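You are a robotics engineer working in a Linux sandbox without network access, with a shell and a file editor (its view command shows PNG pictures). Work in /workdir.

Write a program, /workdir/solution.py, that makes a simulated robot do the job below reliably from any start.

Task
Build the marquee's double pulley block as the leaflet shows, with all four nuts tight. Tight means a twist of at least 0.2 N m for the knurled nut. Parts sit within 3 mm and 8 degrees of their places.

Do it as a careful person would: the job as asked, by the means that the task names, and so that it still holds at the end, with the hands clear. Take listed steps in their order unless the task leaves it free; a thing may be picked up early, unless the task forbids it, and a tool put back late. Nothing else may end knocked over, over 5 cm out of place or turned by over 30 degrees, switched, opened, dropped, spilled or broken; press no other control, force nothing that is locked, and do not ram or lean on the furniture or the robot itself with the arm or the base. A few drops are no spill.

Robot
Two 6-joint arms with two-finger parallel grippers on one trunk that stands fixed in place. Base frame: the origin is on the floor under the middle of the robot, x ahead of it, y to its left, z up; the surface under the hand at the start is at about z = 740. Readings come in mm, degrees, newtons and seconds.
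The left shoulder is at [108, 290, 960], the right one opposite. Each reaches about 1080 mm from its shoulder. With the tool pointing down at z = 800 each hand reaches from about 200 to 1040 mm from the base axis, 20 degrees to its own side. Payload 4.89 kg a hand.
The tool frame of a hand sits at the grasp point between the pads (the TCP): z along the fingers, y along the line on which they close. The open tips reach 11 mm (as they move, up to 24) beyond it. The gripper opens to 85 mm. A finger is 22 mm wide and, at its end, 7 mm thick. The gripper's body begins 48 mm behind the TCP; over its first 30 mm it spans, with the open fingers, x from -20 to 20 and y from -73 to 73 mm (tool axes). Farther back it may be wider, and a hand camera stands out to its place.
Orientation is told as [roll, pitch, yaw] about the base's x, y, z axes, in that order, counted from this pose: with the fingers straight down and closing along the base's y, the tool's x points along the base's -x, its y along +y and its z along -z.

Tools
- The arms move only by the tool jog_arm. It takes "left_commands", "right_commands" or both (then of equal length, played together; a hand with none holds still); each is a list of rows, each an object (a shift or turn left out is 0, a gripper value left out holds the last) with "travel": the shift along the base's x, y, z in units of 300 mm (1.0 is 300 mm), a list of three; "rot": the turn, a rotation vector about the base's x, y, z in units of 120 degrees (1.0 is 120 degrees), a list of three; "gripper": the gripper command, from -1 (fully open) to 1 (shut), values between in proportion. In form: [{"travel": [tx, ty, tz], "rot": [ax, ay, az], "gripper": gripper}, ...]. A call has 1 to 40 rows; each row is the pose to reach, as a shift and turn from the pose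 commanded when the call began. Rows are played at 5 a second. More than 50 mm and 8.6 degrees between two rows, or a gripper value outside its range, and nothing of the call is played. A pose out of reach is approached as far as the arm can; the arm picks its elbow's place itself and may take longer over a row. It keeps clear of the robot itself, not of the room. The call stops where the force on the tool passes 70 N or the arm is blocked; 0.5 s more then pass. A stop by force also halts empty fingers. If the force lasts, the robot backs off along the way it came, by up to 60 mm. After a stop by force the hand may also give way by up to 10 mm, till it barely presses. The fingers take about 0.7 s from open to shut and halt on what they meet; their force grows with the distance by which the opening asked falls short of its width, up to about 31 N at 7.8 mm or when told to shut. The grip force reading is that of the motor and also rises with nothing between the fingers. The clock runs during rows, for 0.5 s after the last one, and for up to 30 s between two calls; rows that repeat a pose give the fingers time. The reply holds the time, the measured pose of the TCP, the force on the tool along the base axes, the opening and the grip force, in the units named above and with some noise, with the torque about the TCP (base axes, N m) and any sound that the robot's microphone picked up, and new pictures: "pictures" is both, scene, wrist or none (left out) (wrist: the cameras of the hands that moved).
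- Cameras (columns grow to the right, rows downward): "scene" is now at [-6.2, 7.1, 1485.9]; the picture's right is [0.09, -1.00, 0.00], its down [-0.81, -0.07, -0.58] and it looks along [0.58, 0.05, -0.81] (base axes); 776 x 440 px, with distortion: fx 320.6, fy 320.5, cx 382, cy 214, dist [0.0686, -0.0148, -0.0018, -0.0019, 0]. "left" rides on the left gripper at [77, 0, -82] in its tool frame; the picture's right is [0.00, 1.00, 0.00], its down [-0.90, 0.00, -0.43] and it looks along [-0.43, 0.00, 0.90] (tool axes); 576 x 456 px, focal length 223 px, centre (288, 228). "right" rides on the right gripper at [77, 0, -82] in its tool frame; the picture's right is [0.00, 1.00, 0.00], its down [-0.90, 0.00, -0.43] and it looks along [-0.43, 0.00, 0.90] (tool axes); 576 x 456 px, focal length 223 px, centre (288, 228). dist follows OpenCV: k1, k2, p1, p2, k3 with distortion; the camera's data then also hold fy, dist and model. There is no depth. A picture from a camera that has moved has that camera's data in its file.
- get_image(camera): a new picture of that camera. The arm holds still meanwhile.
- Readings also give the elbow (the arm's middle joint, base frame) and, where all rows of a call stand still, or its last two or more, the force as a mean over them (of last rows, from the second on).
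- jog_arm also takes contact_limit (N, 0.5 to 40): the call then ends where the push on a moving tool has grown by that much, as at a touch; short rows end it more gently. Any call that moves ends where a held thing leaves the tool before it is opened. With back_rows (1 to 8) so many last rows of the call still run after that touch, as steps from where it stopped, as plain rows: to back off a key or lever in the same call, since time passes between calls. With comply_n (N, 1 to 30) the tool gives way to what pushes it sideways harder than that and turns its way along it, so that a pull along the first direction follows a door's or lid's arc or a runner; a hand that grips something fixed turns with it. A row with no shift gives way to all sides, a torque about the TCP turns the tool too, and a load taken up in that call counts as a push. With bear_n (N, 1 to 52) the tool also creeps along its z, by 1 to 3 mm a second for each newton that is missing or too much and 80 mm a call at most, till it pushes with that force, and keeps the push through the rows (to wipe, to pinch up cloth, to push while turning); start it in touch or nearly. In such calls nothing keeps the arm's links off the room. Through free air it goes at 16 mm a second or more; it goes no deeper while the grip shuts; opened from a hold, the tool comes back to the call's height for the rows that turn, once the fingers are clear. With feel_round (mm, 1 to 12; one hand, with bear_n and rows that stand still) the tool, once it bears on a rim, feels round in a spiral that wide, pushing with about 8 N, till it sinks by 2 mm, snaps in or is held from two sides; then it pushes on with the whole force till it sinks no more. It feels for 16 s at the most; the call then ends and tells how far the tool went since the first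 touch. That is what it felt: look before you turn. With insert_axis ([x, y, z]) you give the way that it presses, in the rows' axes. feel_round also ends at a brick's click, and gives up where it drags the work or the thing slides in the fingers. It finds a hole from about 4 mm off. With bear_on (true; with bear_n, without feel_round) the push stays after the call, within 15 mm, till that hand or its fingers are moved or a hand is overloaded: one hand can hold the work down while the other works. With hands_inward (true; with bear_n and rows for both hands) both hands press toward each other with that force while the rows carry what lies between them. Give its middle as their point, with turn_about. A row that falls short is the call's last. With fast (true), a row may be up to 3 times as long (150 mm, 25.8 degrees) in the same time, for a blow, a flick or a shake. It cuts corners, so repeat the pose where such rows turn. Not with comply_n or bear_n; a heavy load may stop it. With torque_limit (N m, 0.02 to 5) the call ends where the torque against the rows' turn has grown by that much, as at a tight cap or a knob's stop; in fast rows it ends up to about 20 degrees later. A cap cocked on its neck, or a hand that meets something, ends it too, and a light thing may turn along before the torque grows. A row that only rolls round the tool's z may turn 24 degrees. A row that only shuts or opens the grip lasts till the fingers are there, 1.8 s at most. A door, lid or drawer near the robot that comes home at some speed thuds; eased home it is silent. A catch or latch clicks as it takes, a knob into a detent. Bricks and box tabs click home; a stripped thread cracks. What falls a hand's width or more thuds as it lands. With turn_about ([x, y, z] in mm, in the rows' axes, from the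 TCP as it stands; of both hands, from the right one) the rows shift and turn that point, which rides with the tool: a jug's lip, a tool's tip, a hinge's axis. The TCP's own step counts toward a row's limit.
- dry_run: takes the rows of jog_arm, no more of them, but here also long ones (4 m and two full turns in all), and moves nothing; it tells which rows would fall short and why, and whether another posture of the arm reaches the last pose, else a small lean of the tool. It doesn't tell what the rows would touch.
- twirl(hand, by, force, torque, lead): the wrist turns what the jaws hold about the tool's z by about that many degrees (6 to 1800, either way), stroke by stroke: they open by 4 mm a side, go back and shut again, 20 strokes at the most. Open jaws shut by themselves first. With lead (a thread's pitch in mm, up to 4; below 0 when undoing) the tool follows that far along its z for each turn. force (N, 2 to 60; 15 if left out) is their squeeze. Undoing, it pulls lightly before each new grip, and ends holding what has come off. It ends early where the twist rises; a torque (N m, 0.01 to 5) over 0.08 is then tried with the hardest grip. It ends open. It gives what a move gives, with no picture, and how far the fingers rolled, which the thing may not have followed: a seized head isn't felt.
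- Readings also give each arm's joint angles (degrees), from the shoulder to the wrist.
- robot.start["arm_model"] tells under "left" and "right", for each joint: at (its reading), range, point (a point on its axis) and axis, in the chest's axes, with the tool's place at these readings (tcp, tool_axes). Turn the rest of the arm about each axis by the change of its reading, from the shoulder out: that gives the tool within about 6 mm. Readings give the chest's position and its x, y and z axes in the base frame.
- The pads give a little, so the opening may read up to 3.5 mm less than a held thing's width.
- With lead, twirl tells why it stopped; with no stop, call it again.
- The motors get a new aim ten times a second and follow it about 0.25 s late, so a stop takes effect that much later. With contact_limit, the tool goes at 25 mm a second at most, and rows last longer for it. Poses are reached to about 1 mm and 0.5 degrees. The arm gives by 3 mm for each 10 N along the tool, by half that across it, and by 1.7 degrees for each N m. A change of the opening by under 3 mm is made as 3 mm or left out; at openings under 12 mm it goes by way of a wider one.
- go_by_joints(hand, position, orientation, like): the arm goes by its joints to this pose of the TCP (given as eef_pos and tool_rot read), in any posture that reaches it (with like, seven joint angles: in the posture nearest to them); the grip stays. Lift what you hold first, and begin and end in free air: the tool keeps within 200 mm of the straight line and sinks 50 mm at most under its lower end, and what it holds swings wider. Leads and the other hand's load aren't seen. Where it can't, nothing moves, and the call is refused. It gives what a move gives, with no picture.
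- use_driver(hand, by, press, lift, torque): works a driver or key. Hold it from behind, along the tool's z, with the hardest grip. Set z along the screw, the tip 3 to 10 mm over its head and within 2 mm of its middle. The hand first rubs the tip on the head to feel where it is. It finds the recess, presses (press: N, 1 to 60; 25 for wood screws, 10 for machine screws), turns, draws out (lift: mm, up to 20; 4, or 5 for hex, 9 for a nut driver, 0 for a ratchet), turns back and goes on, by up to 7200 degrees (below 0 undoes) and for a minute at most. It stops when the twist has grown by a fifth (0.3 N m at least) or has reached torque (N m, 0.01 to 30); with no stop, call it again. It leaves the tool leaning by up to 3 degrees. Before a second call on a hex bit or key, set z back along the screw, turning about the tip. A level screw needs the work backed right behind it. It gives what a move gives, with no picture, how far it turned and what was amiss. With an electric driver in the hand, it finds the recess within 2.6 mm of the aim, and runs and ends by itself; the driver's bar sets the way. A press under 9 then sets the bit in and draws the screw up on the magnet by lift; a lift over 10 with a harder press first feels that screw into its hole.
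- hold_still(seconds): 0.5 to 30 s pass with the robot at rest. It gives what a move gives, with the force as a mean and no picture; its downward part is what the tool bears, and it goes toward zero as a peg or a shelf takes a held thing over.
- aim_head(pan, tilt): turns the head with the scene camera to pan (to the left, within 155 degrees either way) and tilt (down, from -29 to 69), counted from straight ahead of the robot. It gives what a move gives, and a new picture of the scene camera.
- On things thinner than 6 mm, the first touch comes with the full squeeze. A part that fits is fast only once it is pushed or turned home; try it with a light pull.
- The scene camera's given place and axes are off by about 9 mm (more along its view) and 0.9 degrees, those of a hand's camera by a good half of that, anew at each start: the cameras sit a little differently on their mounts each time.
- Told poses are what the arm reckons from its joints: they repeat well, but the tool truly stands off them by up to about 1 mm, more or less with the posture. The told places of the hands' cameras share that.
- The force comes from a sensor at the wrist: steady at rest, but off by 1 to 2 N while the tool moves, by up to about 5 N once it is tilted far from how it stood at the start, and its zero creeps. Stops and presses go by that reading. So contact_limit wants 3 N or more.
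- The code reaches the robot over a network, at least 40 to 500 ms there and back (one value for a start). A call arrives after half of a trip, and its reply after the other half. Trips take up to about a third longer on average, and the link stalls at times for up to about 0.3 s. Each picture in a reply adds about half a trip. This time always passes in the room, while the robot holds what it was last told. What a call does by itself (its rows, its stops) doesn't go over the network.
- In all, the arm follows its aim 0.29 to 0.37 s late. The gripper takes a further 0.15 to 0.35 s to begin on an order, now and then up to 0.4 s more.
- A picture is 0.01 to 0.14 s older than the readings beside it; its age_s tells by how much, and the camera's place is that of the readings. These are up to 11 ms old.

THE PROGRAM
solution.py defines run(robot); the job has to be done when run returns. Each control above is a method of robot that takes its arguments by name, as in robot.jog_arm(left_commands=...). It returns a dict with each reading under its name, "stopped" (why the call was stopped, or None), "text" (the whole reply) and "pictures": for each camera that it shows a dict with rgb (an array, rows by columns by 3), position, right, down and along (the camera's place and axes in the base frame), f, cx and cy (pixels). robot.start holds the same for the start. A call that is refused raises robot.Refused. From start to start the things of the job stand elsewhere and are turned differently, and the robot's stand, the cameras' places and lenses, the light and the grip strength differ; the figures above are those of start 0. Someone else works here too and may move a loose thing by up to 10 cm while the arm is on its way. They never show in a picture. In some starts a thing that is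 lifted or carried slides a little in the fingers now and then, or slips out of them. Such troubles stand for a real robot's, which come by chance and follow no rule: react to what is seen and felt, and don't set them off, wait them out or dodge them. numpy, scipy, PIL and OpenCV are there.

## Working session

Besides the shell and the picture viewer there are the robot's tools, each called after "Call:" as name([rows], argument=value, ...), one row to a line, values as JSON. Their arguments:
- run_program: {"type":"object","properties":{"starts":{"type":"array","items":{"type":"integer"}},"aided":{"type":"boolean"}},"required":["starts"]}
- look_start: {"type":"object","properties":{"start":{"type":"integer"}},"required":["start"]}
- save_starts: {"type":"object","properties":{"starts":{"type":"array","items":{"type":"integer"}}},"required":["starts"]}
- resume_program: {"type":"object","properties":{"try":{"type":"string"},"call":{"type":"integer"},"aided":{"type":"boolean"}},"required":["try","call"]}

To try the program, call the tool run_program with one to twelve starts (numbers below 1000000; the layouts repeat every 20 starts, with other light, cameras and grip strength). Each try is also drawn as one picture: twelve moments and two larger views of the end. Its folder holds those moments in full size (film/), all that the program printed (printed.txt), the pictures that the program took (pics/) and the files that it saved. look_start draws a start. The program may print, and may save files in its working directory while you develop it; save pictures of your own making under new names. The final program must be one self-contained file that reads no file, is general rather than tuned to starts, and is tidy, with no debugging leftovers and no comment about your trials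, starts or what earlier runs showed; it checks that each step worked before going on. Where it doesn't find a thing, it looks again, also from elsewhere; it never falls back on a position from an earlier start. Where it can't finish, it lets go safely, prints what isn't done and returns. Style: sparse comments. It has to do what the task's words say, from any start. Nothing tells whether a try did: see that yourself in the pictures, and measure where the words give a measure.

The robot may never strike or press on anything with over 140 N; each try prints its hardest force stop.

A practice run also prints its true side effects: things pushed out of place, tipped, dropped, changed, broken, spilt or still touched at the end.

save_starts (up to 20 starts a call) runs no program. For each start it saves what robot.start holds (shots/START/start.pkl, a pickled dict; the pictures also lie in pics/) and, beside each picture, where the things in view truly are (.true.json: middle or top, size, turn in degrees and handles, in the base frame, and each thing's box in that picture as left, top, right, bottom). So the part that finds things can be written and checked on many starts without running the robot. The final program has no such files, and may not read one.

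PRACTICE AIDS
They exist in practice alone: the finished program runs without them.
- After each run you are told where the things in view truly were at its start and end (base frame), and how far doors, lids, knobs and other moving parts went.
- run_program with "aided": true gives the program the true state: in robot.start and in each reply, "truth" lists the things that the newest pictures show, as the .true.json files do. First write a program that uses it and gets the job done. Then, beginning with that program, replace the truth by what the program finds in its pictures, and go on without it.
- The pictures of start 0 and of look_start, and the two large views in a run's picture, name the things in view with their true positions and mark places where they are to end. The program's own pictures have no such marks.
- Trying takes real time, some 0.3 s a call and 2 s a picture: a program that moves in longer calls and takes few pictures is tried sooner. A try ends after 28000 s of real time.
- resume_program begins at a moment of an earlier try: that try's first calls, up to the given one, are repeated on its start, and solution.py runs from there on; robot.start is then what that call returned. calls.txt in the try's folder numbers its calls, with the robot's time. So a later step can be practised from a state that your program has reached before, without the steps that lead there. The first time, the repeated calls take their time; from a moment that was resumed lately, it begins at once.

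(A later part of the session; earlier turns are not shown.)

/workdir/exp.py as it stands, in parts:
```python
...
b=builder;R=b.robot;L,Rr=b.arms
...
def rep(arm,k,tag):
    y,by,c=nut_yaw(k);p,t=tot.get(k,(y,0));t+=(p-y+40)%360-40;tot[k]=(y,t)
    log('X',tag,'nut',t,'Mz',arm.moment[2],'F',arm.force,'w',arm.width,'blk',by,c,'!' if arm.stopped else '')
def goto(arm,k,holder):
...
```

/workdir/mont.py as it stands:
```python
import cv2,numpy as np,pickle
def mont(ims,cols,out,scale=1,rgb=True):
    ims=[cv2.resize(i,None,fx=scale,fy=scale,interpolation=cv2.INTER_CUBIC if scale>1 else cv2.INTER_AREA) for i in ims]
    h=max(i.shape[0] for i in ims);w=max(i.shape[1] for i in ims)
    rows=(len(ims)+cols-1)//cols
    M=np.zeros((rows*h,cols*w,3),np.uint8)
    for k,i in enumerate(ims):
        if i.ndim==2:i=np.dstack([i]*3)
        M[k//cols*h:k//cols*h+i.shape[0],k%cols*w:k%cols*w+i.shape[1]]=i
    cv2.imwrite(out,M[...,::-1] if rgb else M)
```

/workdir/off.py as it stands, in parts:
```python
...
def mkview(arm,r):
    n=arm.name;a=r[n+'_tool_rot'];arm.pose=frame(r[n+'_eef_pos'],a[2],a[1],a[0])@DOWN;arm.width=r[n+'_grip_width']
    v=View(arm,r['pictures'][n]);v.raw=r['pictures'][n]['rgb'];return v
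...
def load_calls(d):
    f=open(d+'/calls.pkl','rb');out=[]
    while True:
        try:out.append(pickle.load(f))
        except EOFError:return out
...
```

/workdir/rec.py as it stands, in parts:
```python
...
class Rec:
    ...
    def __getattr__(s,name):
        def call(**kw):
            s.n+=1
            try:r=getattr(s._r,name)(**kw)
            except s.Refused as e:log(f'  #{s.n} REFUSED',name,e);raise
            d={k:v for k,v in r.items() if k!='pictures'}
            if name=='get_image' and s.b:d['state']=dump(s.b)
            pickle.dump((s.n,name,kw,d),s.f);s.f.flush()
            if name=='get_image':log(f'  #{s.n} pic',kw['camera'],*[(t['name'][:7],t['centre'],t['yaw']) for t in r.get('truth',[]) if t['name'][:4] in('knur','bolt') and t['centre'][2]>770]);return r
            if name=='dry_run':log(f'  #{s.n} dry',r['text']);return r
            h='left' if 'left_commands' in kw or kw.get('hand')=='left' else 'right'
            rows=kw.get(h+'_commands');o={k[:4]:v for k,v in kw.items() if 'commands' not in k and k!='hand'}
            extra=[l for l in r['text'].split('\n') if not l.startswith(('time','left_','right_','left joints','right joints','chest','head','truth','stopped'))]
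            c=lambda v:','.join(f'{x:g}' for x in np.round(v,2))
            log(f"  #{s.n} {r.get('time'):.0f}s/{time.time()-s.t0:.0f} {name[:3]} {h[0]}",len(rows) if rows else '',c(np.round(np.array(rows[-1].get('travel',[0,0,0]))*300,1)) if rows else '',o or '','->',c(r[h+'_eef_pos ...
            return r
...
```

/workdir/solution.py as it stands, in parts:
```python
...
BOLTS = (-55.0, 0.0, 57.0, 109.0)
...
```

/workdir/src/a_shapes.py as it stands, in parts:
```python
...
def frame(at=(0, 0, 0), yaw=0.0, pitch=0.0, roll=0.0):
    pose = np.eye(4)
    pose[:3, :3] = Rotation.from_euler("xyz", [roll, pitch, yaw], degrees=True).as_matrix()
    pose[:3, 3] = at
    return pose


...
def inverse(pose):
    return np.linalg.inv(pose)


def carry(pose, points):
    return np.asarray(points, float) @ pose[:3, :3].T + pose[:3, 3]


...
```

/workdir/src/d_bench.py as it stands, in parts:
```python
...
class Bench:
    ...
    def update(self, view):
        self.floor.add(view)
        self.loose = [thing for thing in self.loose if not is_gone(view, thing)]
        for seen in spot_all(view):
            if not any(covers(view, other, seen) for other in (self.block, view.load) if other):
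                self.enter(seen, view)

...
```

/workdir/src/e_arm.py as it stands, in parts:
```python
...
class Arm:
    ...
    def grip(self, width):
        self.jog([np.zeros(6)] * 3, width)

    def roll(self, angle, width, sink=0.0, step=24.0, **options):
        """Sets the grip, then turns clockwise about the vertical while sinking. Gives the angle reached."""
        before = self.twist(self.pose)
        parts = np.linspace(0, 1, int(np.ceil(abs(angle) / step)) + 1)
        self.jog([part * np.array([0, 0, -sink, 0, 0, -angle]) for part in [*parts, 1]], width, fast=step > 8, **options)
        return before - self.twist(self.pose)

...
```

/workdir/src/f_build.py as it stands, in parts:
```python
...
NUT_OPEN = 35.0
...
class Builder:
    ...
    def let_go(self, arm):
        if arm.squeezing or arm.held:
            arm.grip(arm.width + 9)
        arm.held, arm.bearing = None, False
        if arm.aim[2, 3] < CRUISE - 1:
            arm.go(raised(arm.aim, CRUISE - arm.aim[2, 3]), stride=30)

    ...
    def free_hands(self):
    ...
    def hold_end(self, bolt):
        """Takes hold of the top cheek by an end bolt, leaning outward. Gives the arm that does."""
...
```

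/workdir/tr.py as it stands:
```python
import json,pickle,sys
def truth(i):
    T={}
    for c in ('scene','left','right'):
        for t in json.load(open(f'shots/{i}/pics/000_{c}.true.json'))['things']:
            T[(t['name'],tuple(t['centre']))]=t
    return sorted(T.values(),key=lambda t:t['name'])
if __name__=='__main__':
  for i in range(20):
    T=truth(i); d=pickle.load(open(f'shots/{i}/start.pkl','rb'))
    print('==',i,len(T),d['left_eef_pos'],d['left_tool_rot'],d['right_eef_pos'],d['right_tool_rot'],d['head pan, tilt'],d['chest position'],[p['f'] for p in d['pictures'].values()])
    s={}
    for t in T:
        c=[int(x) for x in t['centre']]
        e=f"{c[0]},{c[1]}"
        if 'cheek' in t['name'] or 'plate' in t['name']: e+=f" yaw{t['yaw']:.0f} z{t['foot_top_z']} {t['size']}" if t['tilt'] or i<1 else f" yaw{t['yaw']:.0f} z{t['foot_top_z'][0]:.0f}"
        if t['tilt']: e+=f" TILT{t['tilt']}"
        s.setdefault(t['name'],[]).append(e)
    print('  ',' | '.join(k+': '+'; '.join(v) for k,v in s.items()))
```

Call:
resume_program(try="012_start24", call=40)

```text
start 24: the program ran to its end; ended at 241 s after 77 calls; force stops 0; side effects: none; picture: runs/014_start24/film.png
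truly, at the start (base frame, mm): bolted cheek middle [587.0, -8.0, 779.0], turned -86.0 degrees; axle sleeve middle [761.0, 220.0, 758.0], turned 95.0 degrees; axle sleeve middle [473.0, 348.0, 758.0], turned -6.0 degrees; large sheave middle [676.0, 115.0, 748.0], turned -112.0 degrees; small sheave middle [535.0, 221.0, 748.0], turned -138.0 degrees; spacer middle [360.0, 67.0, 748.0], turned -40.0 degrees; spacer middle [409.0, 73.0, 748.0], turned -113.0 degrees; large sheave middle [714.0, 11.0, 748.0], turned 9.0 degrees; small sheave middle [458.0, 243.0, 748.0], turned -75.0 degrees; spacer middle [504.0, -25.0, 748.0], turned -4.0 degrees; spacer middle [693.0, -96.0, 748.0], turned -154.0 degrees; eye plate middle [544.0, -265.0, 758.0], turned -108.0 degrees; drilled cheek middle [393.0, -168.0, 749.0], turned 25.0 degrees; knurled nut middle [394.0, -64.0, 747.0], turned -124.0 degrees; knurled nut middle [449.0, -36.0, 747.0], turned -66.0 degrees; knurled nut middle [357.0, -363.0, 747.0], turned 90.0 degrees
truly, at the end (base frame, mm): bolted cheek middle [587.0, -8.0, 779.0], turned -86.0 degrees; axle sleeve middle [589.0, -39.0, 770.0], turned 87.0 degrees; axle sleeve middle [585.0, 17.0, 770.0], turned 24.0 degrees; large sheave middle [676.0, 115.0, 748.0], turned -112.0 degrees; small sheave middle [535.0, 221.0, 748.0], turned -138.0 degrees; spacer middle [360.0, 67.0, 748.0], turned -40.0 degrees; spacer middle [409.0, 73.0, 748.0], turned -113.0 degrees; large sheave middle [714.0, 11.0, 748.0], turned 9.0 degrees; small sheave middle [458.0, 243.0, 748.0], turned -75.0 degrees; spacer middle [504.0, -25.0, 748.0], turned -4.0 degrees; spacer middle [693.0, -96.0, 748.0], turned -154.0 degrees; eye plate middle [544.0, -265.0, 758.0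], turned -108.0 degrees; drilled cheek middle [393.0, -168.0, 749.0], turned 25.0 degrees; knurled nut middle [394.0, -64.0, 747.0], turned -124.0 degrees; knurled nut middle [449.0, -36.0, 747.0], turned -66.0 degrees; knurled nut middle [357.0, -363.0, 747.0], turned 90.0 degrees
Trying again: the axle sleeve left the fingers.
Not done: tightening of 4 of the nuts.
```

```bash
cd /workdir && ./lg 014_24 0 999 150 | grep -v " pic " | cut -c1-150
```

```text
STOCK leaflet (([806.68, 127.97]), (-0.04), 217)
===== axle sleeve [ 0. 0. 12.]
 #41 100s/2 l 4 29.6,-0.2,18.5 -> 509.9,327.3,890.3 -0.1,-0.2,0 F -0.19,0.06,0.28 M -0.01,-0.07,-0.01 w 85.1 0 
 #43 103s/5 l 11 -32.4,2.4,-10.1 -> 477.4,329.3,880.1 0.4,0,-64 F 0.36,-0.03,0.46 M 0.02,0.08,0 w 85.1 0 
 #45 106s/7 l 11 0.1,0,-0 -> 477.4,329.4,880.1 0.2,0.2,5.8 F 0.02,0.19,0.62 M -0.01,0,0 w 85.1 0 
 #47 109s/11 l 11 0.1,0,-0 -> 477.4,329.4,880.2 0.1,-0.1,76 F -0.02,0.1,0.55 M -0.04,0.02,0.01 w 85.1 0 
EXAMINE axle sleeve [477.61 329.48 880. ] [476.22 329.31 747.84] 90.0 0.82
plans [(10.0, 'left', ([472.77, 347.08, 747.84]))]
 #49 116s/17 l 22 -1.3,-0.1,-10.1 -> 476.7,329.4,869.9 -0.2,0,-79.1 F 0.05,0.01,0.59 M -0.02,0,0.02 w 85.1 0 
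found axle sleeve [472.77 347.08 747.84 61.14 74.12 -61.14] 0.93 1.0
 #51 119s/22 l 9 -5.1,25.4,-82.7 -> 471,354.5,786.8 0.2,-34.9,-79.4 F 0.64,0.8,-2.09 M -0.07,-0.06,0 w 25.6 0 
 #52 121s/24 l 7 2.7,-13.5,-19.5 -> 474.2,341.6,767.3 0.1,-34.9,-78.8 F 0.3,0.35,-1.38 M -0.05,-0.04,0 w 25.6 0 
 #53 123s/25 l 3 0,0,0 -> 474.2,341.6,767.3 0.1,-34.9,-78.8 F 0.19,0.36,-1.34 M -0.07,-0.03,-0.01 w 15.7 44 
 #54 128s/31 l 21 0,0,93.9 -> 473.8,341.2,861 0.1,-34.9,-78.8 F -0.06,0.06,-2.18 M -0.1,-0.11,0 w 15.7 44 
 #55 132s/35 l 15 9.6,-40.5,11.3 -> 483.3,300.9,873.2 0.6,55.2,-78.5 F 0.12,2.67,2.78 M -0.68,0.04,0.09 w 15.7 43 
 #57 135s/40 l 6 0,0,-72 -> 484.1,300.9,801.1 0.6,55.2,-78.5 F 0.75,2.35,2.17 M -0.67,0.06,0.14 w 15.7 44 
 #58 138s/43 l 14 -0.1,-0,-34.1 -> 484.1,301,771 0.6,55.2,-78.5 F 0.5,2.6,3.3 M -0.66,0.02,0.09 w 15.7 44 STOP 13 : CONTACT 
 #59 139s/44 l 4 -0.1,-0,-4.5 -> 484.1,300.9,771 0.6,55.2,-78.5 F 0.2,2.5,3.8 M -0.65,0.02,0.06 w 15.7 44 STOP 3 : CONTACT 
 #60 141s/47 l 3 0,0,0 -> 484.1,300.9,771 0.6,55.2,-78.5 F 0.12,2.55,2.81 M -0.65,0,0.07 w 24.8 0 
 #61 143s/48 l 6 0,0,99 -> 484.1,300.8,870 0.6,55.2,-78.5 F -0.06,2.56,3.02 M -0.64,0.04,0.09 w 24.8 0 
plans [(11.1, 'left', ([759.97, 220.27, 739.94])), (11.1, 'left', ([480., 320., 740.]))]
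 #62 147s/50 l 15 -3.7,19.2,0 -> 480.6,320,869.9 0.1,0,0.8 F 0.22,0.03,0.37 M 0,0.02,0 w 45.5 0 
found axle sleeve [480.05 320.91 739.94 -0. 0. -0. ] 1.0 1.0
 #64 149s/54 l 5 -0.1,0.9,-61.3 -> 480,320.9,808.8 0.1,0.1,0.3 F 0.46,0.14,0.33 M 0.03,0.01,0.02 w 25.6 0 
found axle sleeve [480.19 320.43 739.94 -0. 0. -0. ] 0.82 1.0
 #66 152s/56 l 7 0.2,-0.5,-24 -> 480.3,321,785 0.1,0,0.3 F -0.09,0.04,0.94 M -0.01,-0.01,0.02 w 25.6 0 
 #67 153s/58 l 3 0,0,0 -> 480.3,321,785.1 0.1,0,-0.2 F -0.18,0.11,1.16 M 0.03,-0.06,0.01 w 16.0 44 
 #68 158s/61 l 17 105,-302.5,102.4 -> 585.7,18.1,887 0.2,0,3.3 F 0.24,-0.17,-0.14 M -0.07,0.04,0.01 w 16.0 43 
 #69 159s/63 l 3 -0.1,0,-16.9 -> 585.6,18.2,870.3 0.2,0,3.3 F -0.13,0.06,0.14 M -0.03,-0.08,0.02 w 16.0 44 
held [ -0.11 -0.03 -45.16 -0.1 0. 0.2 ] + [ 0.07 0.24 0. -0. -0. -0. ] q 0.7 0.73
block [584.95 18.14 739.35] -86.43 q 0.95 0.97
 #71 161s/66 l 4 -0.3,-0.2,-6.3 -> 585.1,17.7,863.8 0.2,0,3.3 F -0.15,0.21,0.18 M -0.02,-0.09,0.02 w 16.0 44 
 #72 162s/67 l 6 -0,0.1,-5.9 -> 584.8,17.8,857.5 0.2,0,3.3 F 0.04,0.13,0.32 M -0.01,-0.01,0.02 w 16.0 44 
PROBE axle sleeve 77.0 [0. 0.] 0.14 [ 0.2 -0.12 0.38 -0.07 -0.01 0.05]
 #73 166s/71 l 15 0.1,0,-61.4 -> 584.8,17.7,797.3 -0.3,0,3.3 F 0.07,0,0.78 M -0.04,0.05,0.02 w 16.0 43 
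SEAT axle sleeve 0.87
 #74 168s/73 l 3 0,0,0 -> 584.7,17.7,797.3 -0.3,0,3.3 F 0.1,-0.05,0.75 M -0.03,-0.03,0.03 w 24.8 0 
 #75 170s/74 l 5 0,0,73.1 -> 585,17.4,869.9 -0.3,0,3.3 F -0.44,0.2,0.37 M -0.01,-0.01,-0.01 w 24.8 0 
block [584.81 17.77 739.46] -86.43 q 0.95 1.0
GAP [ 0. -0. -0.71 0. 0. 0. ] 0.92 0.96 0.89
===== axle sleeve [57. 0. 12.]
plans [(11.1, 'left', ([759.97, 220.27, 739.94]))]
 #77 172s/77 l 8 175,202.5,0 -> 759.5,220.8,869.8 0.1,0.3,-10.1 F 0.35,0.56,0.6 M -0.07,-0.01,0.01 w 45.5 0 
found axle sleeve [761.04 220.26 739.94 -0. 0. 0. ] 1.0 1.0
 #79 175s/80 l 5 1.2,-0.1,-61.3 -> 761.6,220.7,808.6 0.2,0.3,-10.1 F 0.11,-0.03,0.23 M -0.01,-0.06,0.03 w 25.6 0 
found axle sleeve [761.07 220.08 739.94 -0. -0. 0. ] 0.98 1.0
 #81 177s/83 l 7 -0.1,-0.3,-24 -> 761.6,220.2,784.3 -0.1,-0.1,-9.7 F -0.11,0.38,0.4 M -0.05,-0.04,0.03 w 25.6 0 
 #82 179s/85 l 3 0,0,0 -> 761.5,220.1,784.3 -0.1,-0.1,-9.7 F -0.23,0.29,0.41 M -0.02,-0.04,0.03 w 15.7 44 
 #83 181s/87 l 17 -172.5,-259.4,101.3 -> 706.8,139.1,874.7 0,0,-18 F 0,0.4,0.4 M -0.06,0.01,0 w 0.0 35 STOP 7 : the held thing left the tool 
TROUBLE the axle sleeve left the fingers
 #84 183s/88 l 3 0,0,0 -> 706.8,139,874.7 0,0,-18.1 F 0.05,0.33,0.26 M -0.03,0.02,-0.01 w 0.0 35 
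 #85 184s/89 l 3 0,0,0 -> 706.8,139,874.7 0,0,-18.1 F 0.02,0.36,0.22 M -0.05,0.01,0 w 10.1 0 
===== axle sleeve [57. 0. 12.]
 #86 187s/92 l 8 -118.4,-178.2,-4.7 -> 588.1,-39.3,870.1 0.4,-0.1,-30 F -0.28,-0.27,0.33 M -0.04,0.03,0 w 85.1 0 
block [584.96 18.11 739.57] -86.44 q 0.94 1.0
GAP [ 0. -0. -0.16 0. 0. -0. ] 0.33 0.29 0.9
GAP [ 0. -0. 13.39 -0. -0. 0. ] 0.24 0.22 0.9
 #88 190s/95 l 9 0.1,0,-0 -> 588.1,-39.2,870.2 0.1,0.2,-80 F -0.21,0.18,0.29 M -0.01,-0.06,0 w 85.1 0 
block [584.88 17.73 739.17] -86.46 q 0.83 1.0
GAP [ 0. -0. 14.13 0. 0. -0. ] 0.29 0.25 0.91
GAP [ 0. -0. 15.44 -0. 0. 0. ] 0.29 0.27 0.91
 #90 194s/99 l 16 0.1,0,-0.1 -> 588.2,-39.2,870.3 0,-0.1,20.1 F 0.14,0.2,-0.03 M -0.03,0.03,0.01 w 85.1 0 
block [584.9 18.1 739.74] -86.5 q 0.94 1.0
GAP [ 0. 0. 0.03 -0. 0. -0. ] 0.26 0.28 0.9
GAP [ 0. -0. 14.49 -0. 0. 0. ] 0.24 0.22 0.9
 #92 196s/102 l 8 148.5,178.1,19.9 -> 736.7,138.9,889.6 0.1,0.2,0.1 F 0.26,0.22,0.32 M 0.01,-0.01,0 w 85.1 0 
 #94 199s/106 l 5 43.2,-79,0.1 -> 779.7,59.6,890.2 0.1,0.2,0.1 F 0.2,-0.15,0.59 M -0.08,-0.01,0.01 w 85.1 0 
 #96 202s/110 l 12 -3.6,124.4,-10.1 -> 776.3,184.1,880.1 -0.2,-0.2,-77.8 F -0.01,0.25,-0.13 M -0.03,-0.03,0.01 w 85.1 0 
 #98 205s/114 l 11 20,-0.8,-0 -> 796.5,183.3,879.8 -0.1,-0.1,-8.2 F -0.24,0.29,0.05 M -0.09,-0.04,-0.01 w 85.1 0 
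 #100 208s/117 l 11 -20,0.9,0.1 -> 776.3,184.6,879.7 -0.1,-0.2,62 F 0.17,0.12,0.17 M -0.01,-0.01,0 w 85.1 0 
EXAMINE axle sleeve [796.27 183.47 880. ] [791.37 169. 758.04] 0.0 0.91
plans [(11.1, 'left', ([791.51, 169.43, 739.94]))]
 #102 213s/122 l 12 15.2,-15,-9.9 -> 791.6,169.5,869.7 -0.1,0,-9.9 F -0.41,0.53,0.1 M -0.05,-0.07,0.02 w 46.4 0 
found axle sleeve [791.3 169.34 739.94 0. 0. 0. ] 0.97 1.0
 #104 216s/126 l 5 -0.2,-0.1,-61.3 -> 791,169.2,808.9 -0.1,0,-9.9 F 0.21,0.2,0.05 M -0.04,-0.01,0.01 w 26.5 0 
found axle sleeve [791.52 169.08 739.94 -0. -0. -0. ] 0.95 1.0
 #106 218s/128 l 7 0.3,-0.2,-24.1 -> 791.4,169.3,785 -0.1,0,-9.9 F -0.02,0.09,0.24 M -0.02,-0.01,0.03 w 26.5 0 
 #107 220s/131 l 3 0,0,0 -> 791.5,169.4,785.2 -0.1,-0.1,-9.9 F -0.03,0.21,0.47 M -0.03,-0.02,0.01 w 15.7 44 
 #108 224s/136 l 15 -203.1,-207.9,102.2 -> 588.7,-39.3,886.8 -0.1,0.2,-36.6 F -0.22,-0.05,-0.09 M -0.01,0.01,0.01 w 15.7 44 
 #109 225s/138 l 3 -0.1,0.2,-16.9 -> 588.8,-38.6,870 -0.1,0.1,-36.6 F 0.16,0.35,-0.02 M -0.02,0.02,0.03 w 15.7 43 
held [ -0. 0.03 -45.26 0.11 0.09 9.9 ] + [-0.03 0.44 0. -0. -0. -0. ] q 0.86 0.7
block [585.3 18.25 739.12] -86.52 q 0.92 0.93
 #111 227s/141 l 4 0.2,-0.1,-6.1 -> 588.7,-38.6,863.9 -0.1,0.2,-36.6 F 0,0.44,0.2 M -0.08,0.01,0.02 w 15.7 44 
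 #112 229s/143 l 7 -0,-0,-6 -> 588.9,-38.8,857.8 0.2,-0.2,-36.6 F -0.13,0.34,0.06 M -0.06,0,0.01 w 15.7 44 
PROBE axle sleeve 77.0 [0. 0.] -0.14 [-0.18 0.07 0.06 -0.23 -0.07 0.14]
 #113 233s/149 l 15 -0.1,0,-61.5 -> 589,-38.9,797.1 0.2,-0.2,-36.6 F -0.2,0.35,1.47 M -0.05,-0.03,0.03 w 15.7 44 
SEAT axle sleeve 0.81
 #114 235s/151 l 3 0,0,0 -> 588.9,-39,796.4 0.2,-0.2,-36.5 F -0.11,0.24,0.94 M -0.04,-0.03,0.02 w 24.5 0 
 #115 236s/153 l 5 0,0,73.5 -> 588.9,-38.7,870.2 0.2,-0.2,-36.5 F -0.17,0.42,0.1 M -0.07,0.03,0.01 w 24.5 0 
block [585.52 17.95 739.35] -86.33 q 0.9 0.9
GAP [-0. 0. 0.26 -0. -0. 0. ] 0.93 0.96 0.89
 #117 241s/157 l 19 -188.8,558.8,149.9 -> 399.9,519.8,1019.9 -0.2,-0.2,0.1 F -0.62,0.54,0.4 M 0.01,0.01,-0.01 w 24.5 0 
```

View /workdir/runs/014_start24/film.png

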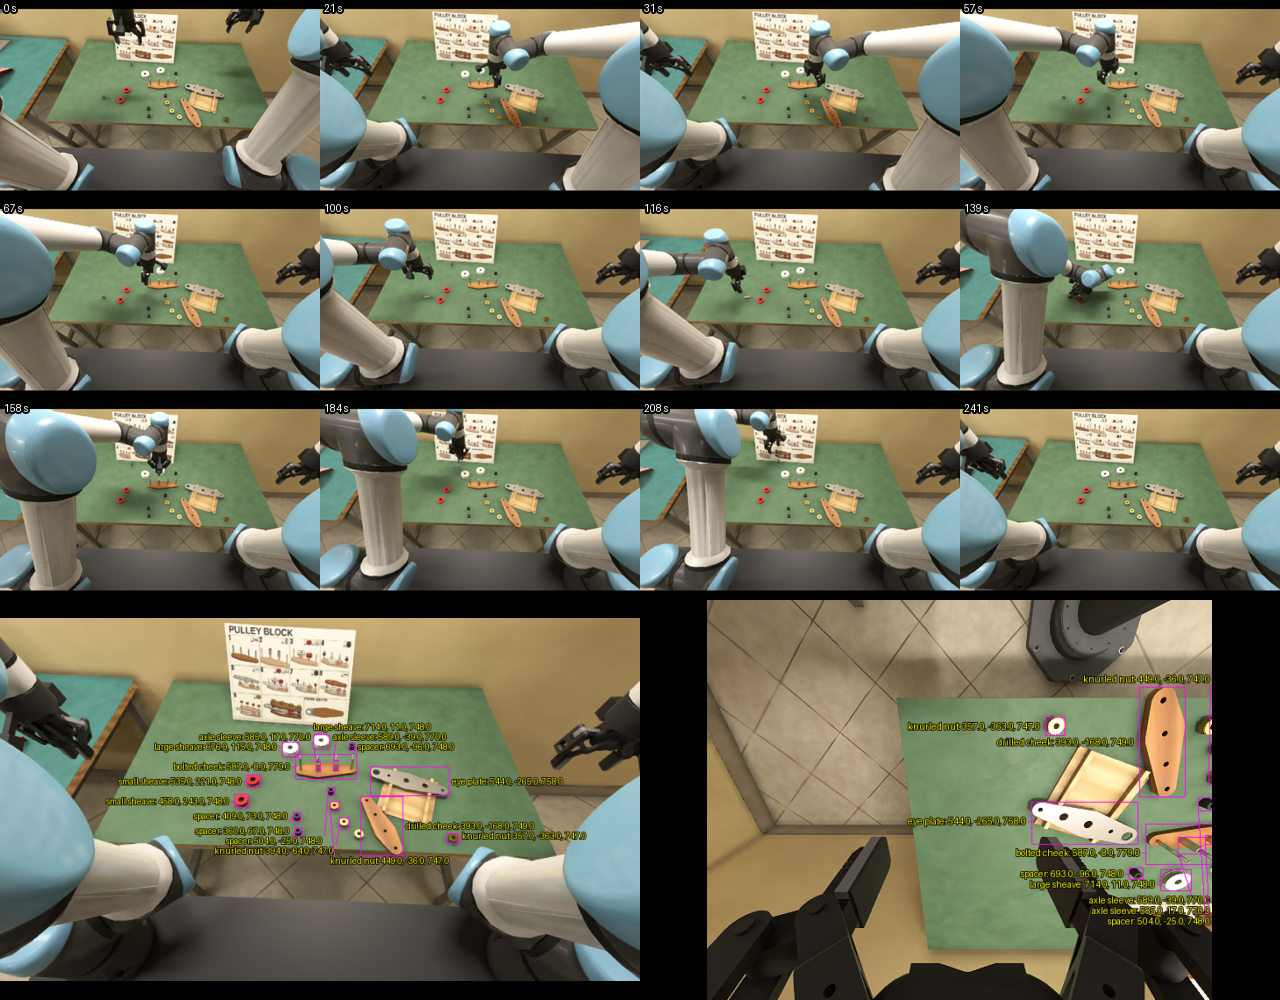

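```bash
cd /workdir && echo '{"try":"011_start37","call":59,"do":"builder.lost[SLEEVE]=np.array([727,30,871.])","steps":2}' > cfg.json
```

```text
(no output)
```

Call:
resume_program(try="011_start37", call=59)

```text
start 37: the program ran to its end; ended at 228 s after 37 calls; force stops 0; side effects: none; picture: runs/015_start37/film.png
truly, at the start (base frame, mm): bolted cheek middle [701.0, 47.0, 779.0], turned -32.0 degrees; axle sleeve middle [413.0, -73.0, 758.0], turned 58.0 degrees; axle sleeve middle [622.0, 431.0, 758.0], turned 173.0 degrees; large sheave middle [705.0, 364.0, 748.0], turned 33.0 degrees; small sheave middle [471.0, 221.0, 748.0], turned 158.0 degrees; spacer middle [707.0, 260.0, 748.0], turned -159.0 degrees; spacer middle [458.0, 287.0, 748.0], turned 169.0 degrees; large sheave middle [634.0, 207.0, 748.0], turned 40.0 degrees; small sheave middle [474.0, 103.0, 748.0], turned -50.0 degrees; spacer middle [542.0, 139.0, 748.0], turned -89.0 degrees; spacer middle [427.0, -236.0, 748.0], turned 1.0 degrees; eye plate middle [731.0, -226.0, 758.0], turned -81.0 degrees; drilled cheek middle [542.0, -100.0, 756.0], turned 180.0 degrees; knurled nut middle [492.0, -169.0, 747.0], turned 151.0 degrees; knurled nut middle [394.0, -31.0, 747.0], turned 104.0 degrees; knurled nut middle [414.0, -379.0, 747.0], turned 152.0 degrees
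truly, at the end (base frame, mm): bolted cheek middle [702.0, 47.0, 779.0], turned -32.0 degrees; axle sleeve middle [679.0, 61.0, 770.0], turned 77.0 degrees; axle sleeve middle [728.0, 30.0, 770.0], turned -39.0 degrees; large sheave middle [705.0, 364.0, 748.0], turned 33.0 degrees; small sheave middle [471.0, 221.0, 748.0], turned 158.0 degrees; spacer middle [707.0, 260.0, 748.0], turned -159.0 degrees; spacer middle [458.0, 287.0, 748.0], turned 169.0 degrees; large sheave middle [634.0, 207.0, 748.0], turned 40.0 degrees; small sheave middle [474.0, 103.0, 748.0], turned -50.0 degrees; spacer middle [542.0, 139.0, 748.0], turned -89.0 degrees; spacer middle [427.0, -236.0, 748.0], turned 1.0 degrees; eye plate middle [731.0, -226.0, 758.0], turned -81.0 degrees; drilled cheek middle [542.0, -100.0, 756.0], turned 180.0 degrees; knurled nut middle [492.0, -169.0, 747.0], turned 151.0 degrees; knurled nut middle [394.0, -31.0, 747.0], turned 104.0 degrees; knurled nut middle [414.0, -379.0, 747.0], turned 152.0 degrees
Not done: tightening of 4 of the nuts.
```

```bash
cd /workdir && ./lg 015_37 0 84 150 | grep -v " pic " | cut -c1-130
```

```text
STOCK leaflet (([849.32, 31.83]), (-0.05), 217)
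===== axle sleeve [57. 0. 12.]
 #60 146s/1 l 5 29.7,-0.1,20.5 -> 756.8,30.4,890.8 0.1,0.2,0.2 F -0.84,0.43,-0.01 M -0.02,-0.15,-0.01 w 84.9 0 
 #62 150s/6 l 12 67.5,189.4,-10.2 -> 824.1,220.1,880.3 -0.3,0,-75 F -0.38,0.07,-0.24 M 0.05,-0.1,-0.01 w 85.2 0 
 #64 153s/10 l 11 0.1,-0.1,-0.1 -> 824.1,220.1,880.1 -0.2,0,-5 F -0.11,0.03,-0.23 M 0,0,0 w 85.2 0 
 #66 157s/14 l 11 0.1,-0.1,-0 -> 824.3,220.2,879.7 -0.1,0.1,65.1 F -0.54,0.28,0.05 M -0.05,-0.08,0 w 84.9 0 
EXAMINE axle sleeve [824.46 219.55 880. ] [823.3 219.04 747.86] 90.0 0.82
plans [(8.8, 'left', ([837.88, 208.32, 747.86]))]
 #68 163s/20 l 16 -1.1,-0.7,-9.9 -> 824.1,219,869.9 0.1,0,-36.4 F -0.48,0.2,0.45 M -0.06,-0.09,0 w 84.9 0 
found axle sleeve [ 837.88 208.32 747.86 -106.45 34.92 106.45] 0.85 1.0
 #70 166s/25 l 9 -21.1,15.4,-82.7 -> 802.2,234.3,787.3 0.2,-35.1,-36.2 F 0.17,0.82,2.32 M 0,0.12,-0.02 w 26.1 0 
 #71 169s/27 l 7 11.1,-8.1,-19.7 -> 813.6,226.1,767.5 0.2,-35.1,-36.2 F -0.39,0.48,2.56 M 0.03,0.1,0.01 w 26.1 0 
 #72 171s/29 l 3 0,0,0 -> 813.6,226.2,767.4 0.2,-35.1,-36.7 F -0.42,0.15,2.26 M 0.06,0.1,0.03 w 15.6 27 
 #73 176s/35 l 21 0,0,94 -> 813.6,226.5,861.6 0.2,-35.1,-36.7 F 0.06,-0.18,1.05 M 0.06,0.12,-0.01 w 15.6 27 
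 #74 181s/43 l 20 -25.1,-34,10.6 -> 788.2,191.7,872.5 -0.2,55,-126.7 F 2.44,1.02,1.08 M -0.17,0.25,0.13 w 15.6 27 
 #76 184s/49 l 6 0.1,0.1,-72.1 -> 788.7,192.2,800.5 -0.2,55,-126.6 F 2.01,0.46,0.58 M -0.15,0.2,0.12 w 15.6 27 
 #77 187s/53 l 14 -0.1,0,-34.1 -> 788.6,192.8,771 -0.2,55,-126.6 F 2.3,0.4,1.8 M -0.09,0.18,0.13 w 15.6 27 STOP 13 : CONTACT 
 #78 189s/56 l 4 -0.3,-0.5,-4.8 -> 788.4,192.7,771 -0.2,55,-126.6 F 2.8,0.6,2.1 M -0.13,0.22,0.16 w 15.6 27 STOP 3 : CONTACT 
 #79 191s/57 l 3 0,0,0 -> 788.4,192.7,771 -0.2,55,-126.6 F 2.37,0.38,1.36 M -0.17,0.23,0.15 w 24.9 0 
 #80 193s/59 l 6 0,0,99 -> 788.4,192.3,870.3 -0.2,55,-126.6 F 1.94,0.41,0.33 M -0.07,0.12,0.07 w 24.9 0 
plans [(11.2, 'left', ([800., 208., 740.]))]
 #81 198s/63 l 21 11.5,15.5,-0.1 -> 800.1,207.8,869.4 0.1,0,-6.4 F -0.01,-0.24,-0.01 M 0.02,0.01,-0.01 w 45.9 0 
found axle sleeve [799.45 208.69 739.96 -0. 0. 0. ] 1.0 1.0
 #83 201s/67 l 5 -0.6,0.7,-61.2 -> 799.6,208.8,808.2 0.1,0,-9.7 F 0.05,0.26,0.38 M -0.06,-0.03,-0.01 w 26.1 0 
found axle sleeve [799.72 208.61 739.96 -0. -0. -0. ] 1.0 1.0
```

```bash
cd /workdir && cat > exp2.py <<'E'
for hb,ks in ((3,(1,0)),(0,(2,3))):
    b.free_hands();holder=b.hold_end(hb);arm=b.arms[holder is b.arms[0]]
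    for k in ks:
        nut,first=goto(arm,k,holder)
        for i in range(7):
            arm.roll(3,0,step=3);rep(arm,k,f'{k}.{i}')
        arm.grip(NUT_OPEN);b.let_go(arm)
E
echo '{"try":"012_start35","call":510,"after":"exp.py"}' > cfg.json
```

```text
(no output)
```

Call:
resume_program(try="012_start35", call=510, aided=true)

```text
start 35: the program ran to its end; ended at 1548 s after 287 calls; force stops 0; side effects: none; picture: runs/016_start35/film.png
truly, at the start (base frame, mm): bolted cheek middle [628.0, 204.0, 779.0], turned 159.0 degrees; axle sleeve middle [479.0, 217.0, 758.0], turned -179.0 degrees; axle sleeve middle [462.0, 328.0, 758.0], turned 130.0 degrees; large sheave middle [751.0, 377.0, 748.0], turned 145.0 degrees; small sheave middle [532.0, 357.0, 748.0], turned -67.0 degrees; spacer middle [513.0, -74.0, 748.0], turned 154.0 degrees; spacer middle [667.0, 91.0, 748.0], turned -84.0 degrees; large sheave middle [427.0, 239.0, 748.0], turned -178.0 degrees; small sheave middle [527.0, 75.0, 748.0], turned -6.0 degrees; spacer middle [486.0, -26.0, 748.0], turned -177.0 degrees; spacer middle [557.0, -208.0, 749.0], turned 9.0 degrees; eye plate middle [714.0, -246.0, 758.0], turned -107.0 degrees; drilled cheek middle [549.0, -181.0, 759.0], turned -178.0 degrees; knurled nut middle [690.0, -19.0, 747.0], turned -116.0 degrees; knurled nut middle [526.0, -327.0, 747.0], turned -162.0 degrees; knurled nut middle [451.0, 134.0, 747.0], turned 88.0 degrees
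truly, at the end (base frame, mm): bolted cheek middle [640.0, 136.0, 779.0], turned 88.0 degrees; large sheave middle [640.0, 110.0, 760.0], turned 54.0 degrees; large sheave middle [639.0, 110.0, 781.0], turned 110.0 degrees; eye plate middle [639.0, 115.0, 771.0], turned 88.0 degrees; drilled cheek middle [640.0, 136.0, 796.0], turned 88.0 degrees; knurled nut middle [637.0, 55.0, 809.0], turned 43.0 degrees; knurled nut middle [642.0, 219.0, 809.0], turned 168.0 degrees; knurled nut middle [639.0, 110.0, 809.0], turned -99.0 degrees; knurled nut middle [641.0, 167.0, 809.0], turned -67.0 degrees
Trying again: a nut doesn't get tight.
The block is built and all four nuts are tight.
```

```bash
cd /workdir; ./lg 016_35 0 9999 400| grep -E "^X|TWISTS|TROUBLE|=====|stroke|^ ?[0-9]|STOP" | cut -c1-250
```

```text
===== tighten 3
stroke ((8.01107814700855), (150)) 23
 #521 1046s/152 r 22 0,0,-0 -> 639.8,112,827.7 0.1,0.1,56.4 F 0.1,0.1,-0.3 M -0.03,0.04,-0.1 w 26.0 21 STOP 13 : the torque grew by the amount asked 
TWISTS [0.1 0.11 0.16 0.12 0.13] [0.02] True
TWISTS [0.1 0.11 0.16 0.12 0.13 0.09 0.12 0.12 0.1 0.15] [0.02 0.02] True
TWISTS [0.1 0.11 0.16 0.12 0.13 0.09 0.12 0.12 0.1 0.15 0.08 0.05 0.08 0.14 0.08] [0.02 0.02 0.04] True
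TWISTS [0.1 0.11 0.16 0.12 0.13 0.09 0.12 0.12 0.1 0.15 0.08 0.05 0.08 0.14 0.08 0.13 0.12 0.1 0.14 0.12] [0.02 0.02 0.04 0.01] True
TWISTS [0.1 0.11 0.16 0.12 0.13 0.09 0.12 0.12 0.1 0.15 0.08 0.05 0.08 0.14 0.08 0.13 0.12 0.1 0.14 0.12 0.15 0.15 0.06 0.16 0.13] [0.02 0.02 0.04 0.01 0.02] True
TWISTS [0.1 0.11 0.16 0.12 0.13 0.09 0.12 0.12 0.1 0.15 0.08 0.05 0.08 0.14 0.08 0.13 0.12 0.1 0.14 0.12 0.15 0.15 0.06 0.16 0.13 0.16 0.18 0.1 0.13 0.15] [0.02 0.02 0.04 0.01 0.02 0.01] True
TWISTS [0.1 0.11 0.16 0.12 0.13 0.09 0.12 0.12 0.1 0.15 0.08 0.05 0.08 0.14 0.08 0.13 0.12 0.1 0.14 0.12 0.15 0.15 0.06 0.16 0.13 0.16 0.18 0.1 0.13 0.15 0.11 0.16 0.12 0.09 0.17] [0.02 0.02 0.04 0.01 0.02 0.01 0.01] True
TWISTS [0.1 0.11 0.16 0.12 0.13 0.09 0.12 0.12 0.1 0.15 0.08 0.05 0.08 0.14 0.08 0.13 0.12 0.1 0.14 0.12 0.15 0.15 0.06 0.16 0.13 0.16 0.18 0.1 0.13 0.15 0.11 0.16 0.12 0.09 0.17 0.08 0.14 0.08 0.1
 0.18] [0.02 0.02 0.04 0.01 0.02 0.01 0.01 0.01] True
TROUBLE a nut doesn't get tight
===== tighten 3
stroke ((8.016500114875578), (90)) 17
 #584 1160s/1093 r 17 0,0,-0 -> 638.3,112.3,827.1 -0.1,-0.1,121.5 F 0.1,0.5,-0.3 M -0.02,0.04,-0.1 w 25.6 21 STOP 3 : the torque grew by the amount asked 
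TWISTS [0.25 0.11 0.13 0.2 0.18] [0.02] True
TWISTS [0.25 0.11 0.13 0.2 0.18 0.19 0.14 0.16 0.19 0.14] [0.02 0. ] True
TWISTS [0.25 0.11 0.13 0.2 0.18 0.19 0.14 0.16 0.19 0.14 0.2 0.14 0.18 0.19 0.13] [0.02 0. 0.01] True
TWISTS [0.25 0.11 0.13 0.2 0.18 0.19 0.14 0.16 0.19 0.14 0.2 0.14 0.18 0.19 0.13 0.21 0.1 0.18 0.19 0.13] [0.02 0. 0.01 0.01] True
TWISTS [0.25 0.11 0.13 0.2 0.18 0.19 0.14 0.16 0.19 0.14 0.2 0.14 0.18 0.19 0.13 0.21 0.1 0.18 0.19 0.13 0.21 0.12 0.15 0.2 0.21] [0.02 0. 0.01 0.01 0.02] True
TWISTS [0.25 0.11 0.13 0.2 0.18 0.19 0.14 0.16 0.19 0.14 0.2 0.14 0.18 0.19 0.13 0.21 0.1 0.18 0.19 0.13 0.21 0.12 0.15 0.2 0.21 0.21 0.13 0.12 0.2 0.17] [0.02 0. 0.01 0.01 0.02 0. ] True
TWISTS [0.25 0.11 0.13 0.2 0.18 0.19 0.14 0.16 0.19 0.14 0.2 0.14 0.18 0.19 0.13 0.21 0.1 0.18 0.19 0.13 0.21 0.12 0.15 0.2 0.21 0.21 0.13 0.12 0.2 0.17 0.22] [0.02 0. 0.01 0.01 0.02 0. 0. ] True
stroke ((32.757738951791474), (150)) 24
 #628 1242s/1791 r 22 0,0,-0 -> 637.7,55.8,828.3 0.1,0.1,24.7 F -1.1,-0.4,-0.8 M 0.02,-0.07,-0.08 w 25.6 20 STOP 15 : the torque grew by the amount asked 
TWISTS [0.12 0.12 0.16 0.12 0.26] [0.] True
TWISTS [0.12 0.12 0.16 0.12 0.26 0.15 0.27 0.17 0.1 0.23] [0. 0.01] True
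TWISTS [0.12 0.12 0.16 0.12 0.26 0.15 0.27 0.17 0.1 0.23 0.14 0.24 0.16 0.12 0.21] [0. 0.01 0.02] True
===== tighten 0
stroke ((10.53898480080702), (60)) 21
 #662 1310s/2262 l 20 0,0,-0 -> 639.2,167.6,828.4 -0.2,-0.1,44.4 F -0.5,0.2,-0.9 M -0.03,-0.15,-0.13 w 26.0 21 STOP 3 : the torque grew by the amount asked 
TWISTS [0.1 0.14 0.15 0.17 0.14] [-0.02] True
TWISTS [0.1 0.14 0.15 0.17 0.14 0.08 0.12 0.21 0.11 0.16] [-0.02 0. ] True
TWISTS [0.1 0.14 0.15 0.17 0.14 0.08 0.12 0.21 0.11 0.16 0.13 0.19 0.2 0.11 0.15] [-0.02 0. -0.02] True
TWISTS [0.1 0.14 0.15 0.17 0.14 0.08 0.12 0.21 0.11 0.16 0.13 0.19 0.2 0.11 0.15 0.15 0.22 0.18 0.14 0.17] [-0.02 0. -0.02 -0.02] True
TWISTS [0.1 0.14 0.15 0.17 0.14 0.08 0.12 0.21 0.11 0.16 0.13 0.19 0.2 0.11 0.15 0.15 0.22 0.18 0.14 0.17 0.14 0.21] [-0.02 0. -0.02 -0.02 -0.01] True
stroke ((31.800836067145497), (120)) 24
 #695 1368s/2777 l 22 0,0,-0 -> 641.5,219.5,828 -0.3,0.2,-28.9 F -0.4,-0.2,-0.6 M -0.03,-0.16,-0.11 w 26.0 21 STOP 14 : the torque grew by the amount asked 
TWISTS [0.11 0.13 0.12 0.14 0.25] [-0.02] True
TWISTS [0.11 0.13 0.12 0.14 0.25 0.13 0.19 0.19 0.1 0.26] [-0.02 0. ] True
TWISTS [0.11 0.13 0.12 0.14 0.25 0.13 0.19 0.19 0.1 0.26 0.1 0.18 0.18 0.12 0.25] [-0.02 0. -0.01] True
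stroke ((8.176518436602738), (100)) 18
X zero [(0.01), (0.02), (0.02)]
X open nut 0.0 Mz 0.02 F [-0.02 0.2 -0.43] w 35.2 blk 88.0 [640.0, 137.0] 
X 1.0 nut 0.0 Mz 0.17 F [-1.6 -3. 2.2] w 26.0 blk 88.0 [640.0, 137.0] 
X 1.1 nut 0.0 Mz 0.15 F [-1.6 -2.3 0.1] w 25.6 blk 88.0 [640.0, 137.0] 
X 1.2 nut 0.0 Mz 0.18 F [-3.1 -2. 0.4] w 25.6 blk 88.0 [640.0, 137.0] 
X 1.3 nut 0.0 Mz 0.25 F [-1.5 -2.2 -0.3] w 25.6 blk 88.0 [640.0, 137.0] 
X 1.4 nut 2.0 Mz 0.12 F [-3.3 -0.7 -0.4] w 25.6 blk 88.0 [640.0, 137.0] 
X 1.5 nut 5.0 Mz 0.11 F [-0.7 -0.2 0.3] w 25.6 blk 88.0 [640.0, 137.0] 
X 1.6 nut 8.0 Mz 0.15 F [-3.3 -0.3 0.2] w 25.6 blk 88.0 [640.0, 137.0] 
stroke ((39.6), (110)) 18
X zero [(0.04), (0.04), (0.05)]
X open nut 0.0 Mz 0.05 F [ 0.03 0.19 -0.23] w 34.8 blk 88.0 [640.0, 136.0] 
X 0.0 nut 0.0 Mz 0.24 F [-0.4 0.4 -0.4] w 26.0 blk 88.0 [640.0, 136.0] 
X 0.1 nut 0.0 Mz 0.23 F [-0.6 -0.3 -0.5] w 26.0 blk 88.0 [640.0, 136.0] 
X 0.2 nut 0.0 Mz 0.17 F [-0.5 -0.1 -0.2] w 26.0 blk 88.0 [640.0, 136.0] 
X 0.3 nut 0.0 Mz 0.17 F [-0.1 0.1 -0.6] w 26.0 blk 88.0 [640.0, 136.0] 
X 0.4 nut 0.0 Mz 0.19 F [-0.6 -0.2 -0.4] w 25.6 blk 88.0 [640.0, 136.0] 
X 0.5 nut 0.0 Mz 0.24 F [-0.1 -0.2 -0.1] w 25.6 blk 88.0 [640.0, 136.0] 
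X 0.6 nut 0.0 Mz 0.28 F [-0.2 -0.5 -0.3] w 25.6 blk 88.0 [640.0, 136.0] 
stroke ((10.451970969062268), (60)) 18
X zero [(-0.02), (-0.01), (-0.02)]
X open nut 0.0 Mz -0.02 F [ 0.05 -0.25 -0.28] w 34.8 blk 88.0 [640.0, 136.0] 
X 2.0 nut 3.0 Mz 0.02 F [-0.1 -0.3 -0.6] w 26.0 blk 88.0 [640.0, 136.0] 
X 2.1 nut 6.0 Mz 0.05 F [-0.1 -0.5 -0.5] w 26.0 blk 88.0 [640.0, 136.0] 
X 2.2 nut 8.0 Mz 0.06 F [ 0.3 0.2 -1.1] w 26.0 blk 88.0 [640.0, 136.0] 
X 2.3 nut 11.0 Mz 0.07 F [ 0.2 -0.2 -1.1] w 26.0 blk 88.0 [640.0, 136.0] 
X 2.4 nut 14.0 Mz 0.09 F [ 0. -0.7 -1.1] w 26.0 blk 88.0 [640.0, 136.0] 
X 2.5 nut 17.0 Mz 0.07 F [ 0.3 -0.3 -0.8] w 26.0 blk 88.0 [640.0, 136.0] 
X 2.6 nut 20.0 Mz 0.09 F [ 0.3 -0.1 -0.7] w 26.0 blk 88.0 [640.0, 136.0] 
stroke ((39.2), (50)) 18
X zero [(0.0), (0.0), (-0.01)]
X open nut 0.0 Mz -0.01 F [ 0.31 -0.31 -1. ] w 34.8 blk 88.0 [640.0, 136.0] 
X 3.0 nut 0.0 Mz 0.13 F [ 0.7 -0.7 -0.8] w 26.0 blk 88.0 [640.0, 136.0] 
X 3.1 nut 0.0 Mz 0.1 F [ 1.1 -0.1 -1.6] w 25.6 blk 88.0 [640.0, 136.0] 
X 3.2 nut 0.0 Mz 0.14 F [-0.2 -0.5 -0.9] w 25.6 blk 88.0 [640.0, 136.0] 
X 3.3 nut 1.0 Mz 0.07 F [ 0.5 -0.5 -0.4] w 25.6 blk 88.0 [640.0, 136.0] 
X 3.4 nut 4.0 Mz 0.07 F [ 0.1 -0.5 -1.1] w 25.6 blk 88.0 [640.0, 136.0] 
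X 3.5 nut 6.0 Mz 0.09 F [-0.2 -0.1 -0.8] w 25.6 blk 88.0 [640.0, 136.0] 
X 3.6 nut 10.0 Mz 0.09 F [-0.4 -0.4 -0.9] w 25.6 blk 88.0 [640.0, 136.0] 
```

```bash
cd /workdir && cat > tn.py <<'E'
# per call in the tightening phase: hand turn, nut turns (cumulative, true), Mz
from off import *
run=sys.argv[1];d='runs/'+run.replace('_','_start');a,b=(int(x) for x in (sys.argv[2:]+['0','9999'][len(sys.argv)-2:]))
prev={};tot={};last=None;line=''
for n,name,kw,r in load_calls(d):
    T=r.get('truth',[]);B=[t for t in T if t['name'].startswith(('bolted','drilled'))]
    if not B:continue
    M=inverse(frame(B[0]['centre'],B[0]['yaw']))
    now={int(np.argmin(abs(np.array(BOLTS)-26-carry(M,t['centre'])[0]))):t['yaw']-B[0]['yaw'] for t in T if t['name'].startswith('knur') and t['centre'][2]>800}
    ch={k:(prev[k]-now[k]+90)%360-90 for k in now if k in prev};prev.update(now)
    for k in ch:tot[k]=tot.get(k,0)+ch[k]
    if name!='jog_arm' or not a<=n<=b:continue
    h='left' if 'left_commands' in kw else 'right';rows=kw[h+'_commands'];t=-rows[-1]['rot'][2]*120
    if r[h+'_eef_pos'][2]>840 or abs(r[h+'_tool_rot'][1])>5:continue
    k=int(np.argmin(abs(np.array(BOLTS)-26-carry(M,r[h+'_eef_pos'])[0])))
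    if r[h+'_grip_width']>30:
        print(f'#{n} nut{k}',line,f'| open {t:.0f}: {tot.get(k,0):.0f}',{j:c for j,c in ch.items() if j!=k and abs(c)>1} or '');line=''
    else:line+=f" {t:.0f}>{tot.get(k,0):.0f}({r[h+'_moment'][2]:.2f}){'!' if r['stopped'] else ''}"
E
python tn.py 016_35
```

```text
#520 nut1  | open 0: 1 
#522 nut1  230>127(-0.10)! | open -126: 127 
#528 nut1  8>135(0.12) 8>142(0.13) 8>149(0.18) 8>155(0.14) 8>162(0.15) | open -40: 162 
#534 nut1  8>162(0.11) 8>163(0.14) 8>164(0.14) 8>164(0.12) 8>165(0.17) | open -40: 165 
#540 nut1  8>166(0.11) 8>166(0.08) 8>167(0.11) 8>171(0.17) 8>171(0.11) | open -40: 172 
#546 nut1  8>172(0.15) 8>172(0.14) 8>172(0.12) 8>173(0.16) 8>173(0.14) | open -40: 173 
#552 nut1  8>174(0.17) 8>175(0.17) 8>175(0.08) 8>175(0.18) 8>176(0.15) | open -40: 176 
#558 nut1  8>176(0.18) 8>177(0.20) 8>178(0.12) 8>178(0.15) 8>179(0.17) | open -40: 179 
#564 nut1  8>179(0.13) 8>180(0.18) 8>180(0.14) 8>181(0.11) 8>181(0.19) | open -40: 181 
#570 nut1  8>182(0.10) 8>182(0.16) 8>183(0.10) 8>183(0.12) 8>184(0.20) | open -40: 184 
#583 nut1  | open -0: 184 
#585 nut1  170>184(-0.10)! | open -1: 184 
#591 nut1  8>184(0.27) 8>184(0.13) 8>184(0.15) 8>184(0.22) 8>184(0.20) | open -39: 184 
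#597 nut1  8>184(0.20) 8>184(0.15) 8>184(0.17) 8>184(0.20) 8>184(0.15) | open -40: 184 
#603 nut1  8>184(0.21) 8>184(0.15) 8>184(0.19) 8>184(0.20) 8>184(0.14) | open -40: 184 
#609 nut1  8>184(0.22) 8>184(0.11) 8>184(0.19) 8>184(0.20) 8>184(0.14) | open -40: 184 
#615 nut1  8>184(0.22) 8>184(0.13) 8>184(0.16) 8>184(0.21) 8>184(0.22) | open -40: 184 
#621 nut1  8>184(0.22) 8>184(0.14) 8>184(0.13) 8>184(0.21) 8>184(0.18) | open -40: 184 
#623 nut1  8>184(0.23) | open -8: 184 
#627 nut0  | open 0: 0 
#629 nut0  240>154(-0.08)! | open -155: 154 
#635 nut0  8>161(0.12) 8>169(0.12) 8>173(0.16) 8>173(0.12) 8>173(0.26) | open -39: 173 
#641 nut0  8>173(0.16) 8>173(0.27) 8>173(0.18) 8>173(0.10) 8>173(0.23) | open -40: 173 
#647 nut0  8>173(0.15) 8>173(0.25) 8>173(0.17) 8>173(0.13) 8>173(0.22) | open -40: 173 
#661 nut2  | open 0: -1 
#663 nut2  210>4(-0.13)! | open -4: 3 
#669 nut2  8>11(0.08) 8>18(0.12) 8>25(0.13) 8>33(0.15) 8>40(0.12) | open -39: 40 
#675 nut2  8>40(0.07) 8>41(0.11) 8>44(0.20) 8>44(0.10) 8>44(0.15) | open -40: 44 
#681 nut2  8>44(0.12) 8>44(0.18) 8>44(0.19) 8>44(0.10) 8>44(0.14) | open -40: 44 
#687 nut2  8>44(0.13) 8>44(0.20) 8>45(0.17) 8>45(0.12) 8>44(0.16) | open -40: 44 
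#690 nut2  8>44(0.13) 8>45(0.20) | open -16: 44 
#694 nut3  | open -0: 1 
#696 nut3  240>143(-0.11)! | open -142: 142 
#702 nut3  8>149(0.09) 8>157(0.11) 8>165(0.10) 8>173(0.12) 8>181(0.23) | open -39: 181 
#708 nut3  8>181(0.12) 8>181(0.18) 8>181(0.18) 8>181(0.09) 8>181(0.25) | open -40: 181 
#714 nut3  8>181(0.09) 8>181(0.17) 8>181(0.17) 8>181(0.11) 8>181(0.24) | open -40: 181 
#727 nut1  | open -0: 184 
#738 nut1  3>184(0.17) 3>184(0.15) 3>184(0.18) 3>184(0.25) 3>186(0.12) 3>189(0.11) 3>192(0.15) | open -0: 192 
#742 nut0  | open 0: 173 
#753 nut0  3>173(0.24) 3>173(0.23) 3>173(0.17) 3>173(0.17) 3>173(0.19) 3>173(0.24) 3>173(0.28) | open -0: 173 
#766 nut2  | open 0: 44 
#777 nut2  3>47(0.02) 3>50(0.05) 3>52(0.06) 3>55(0.07) 3>58(0.09) 3>61(0.07) 3>64(0.09) | open -0: 65 
#781 nut3  | open -0: 181 
#792 nut3  3>181(0.13) 3>181(0.10) 3>181(0.14) 3>182(0.07) 3>185(0.07) 3>187(0.09) 3>191(0.09) | open -0: 191 
```

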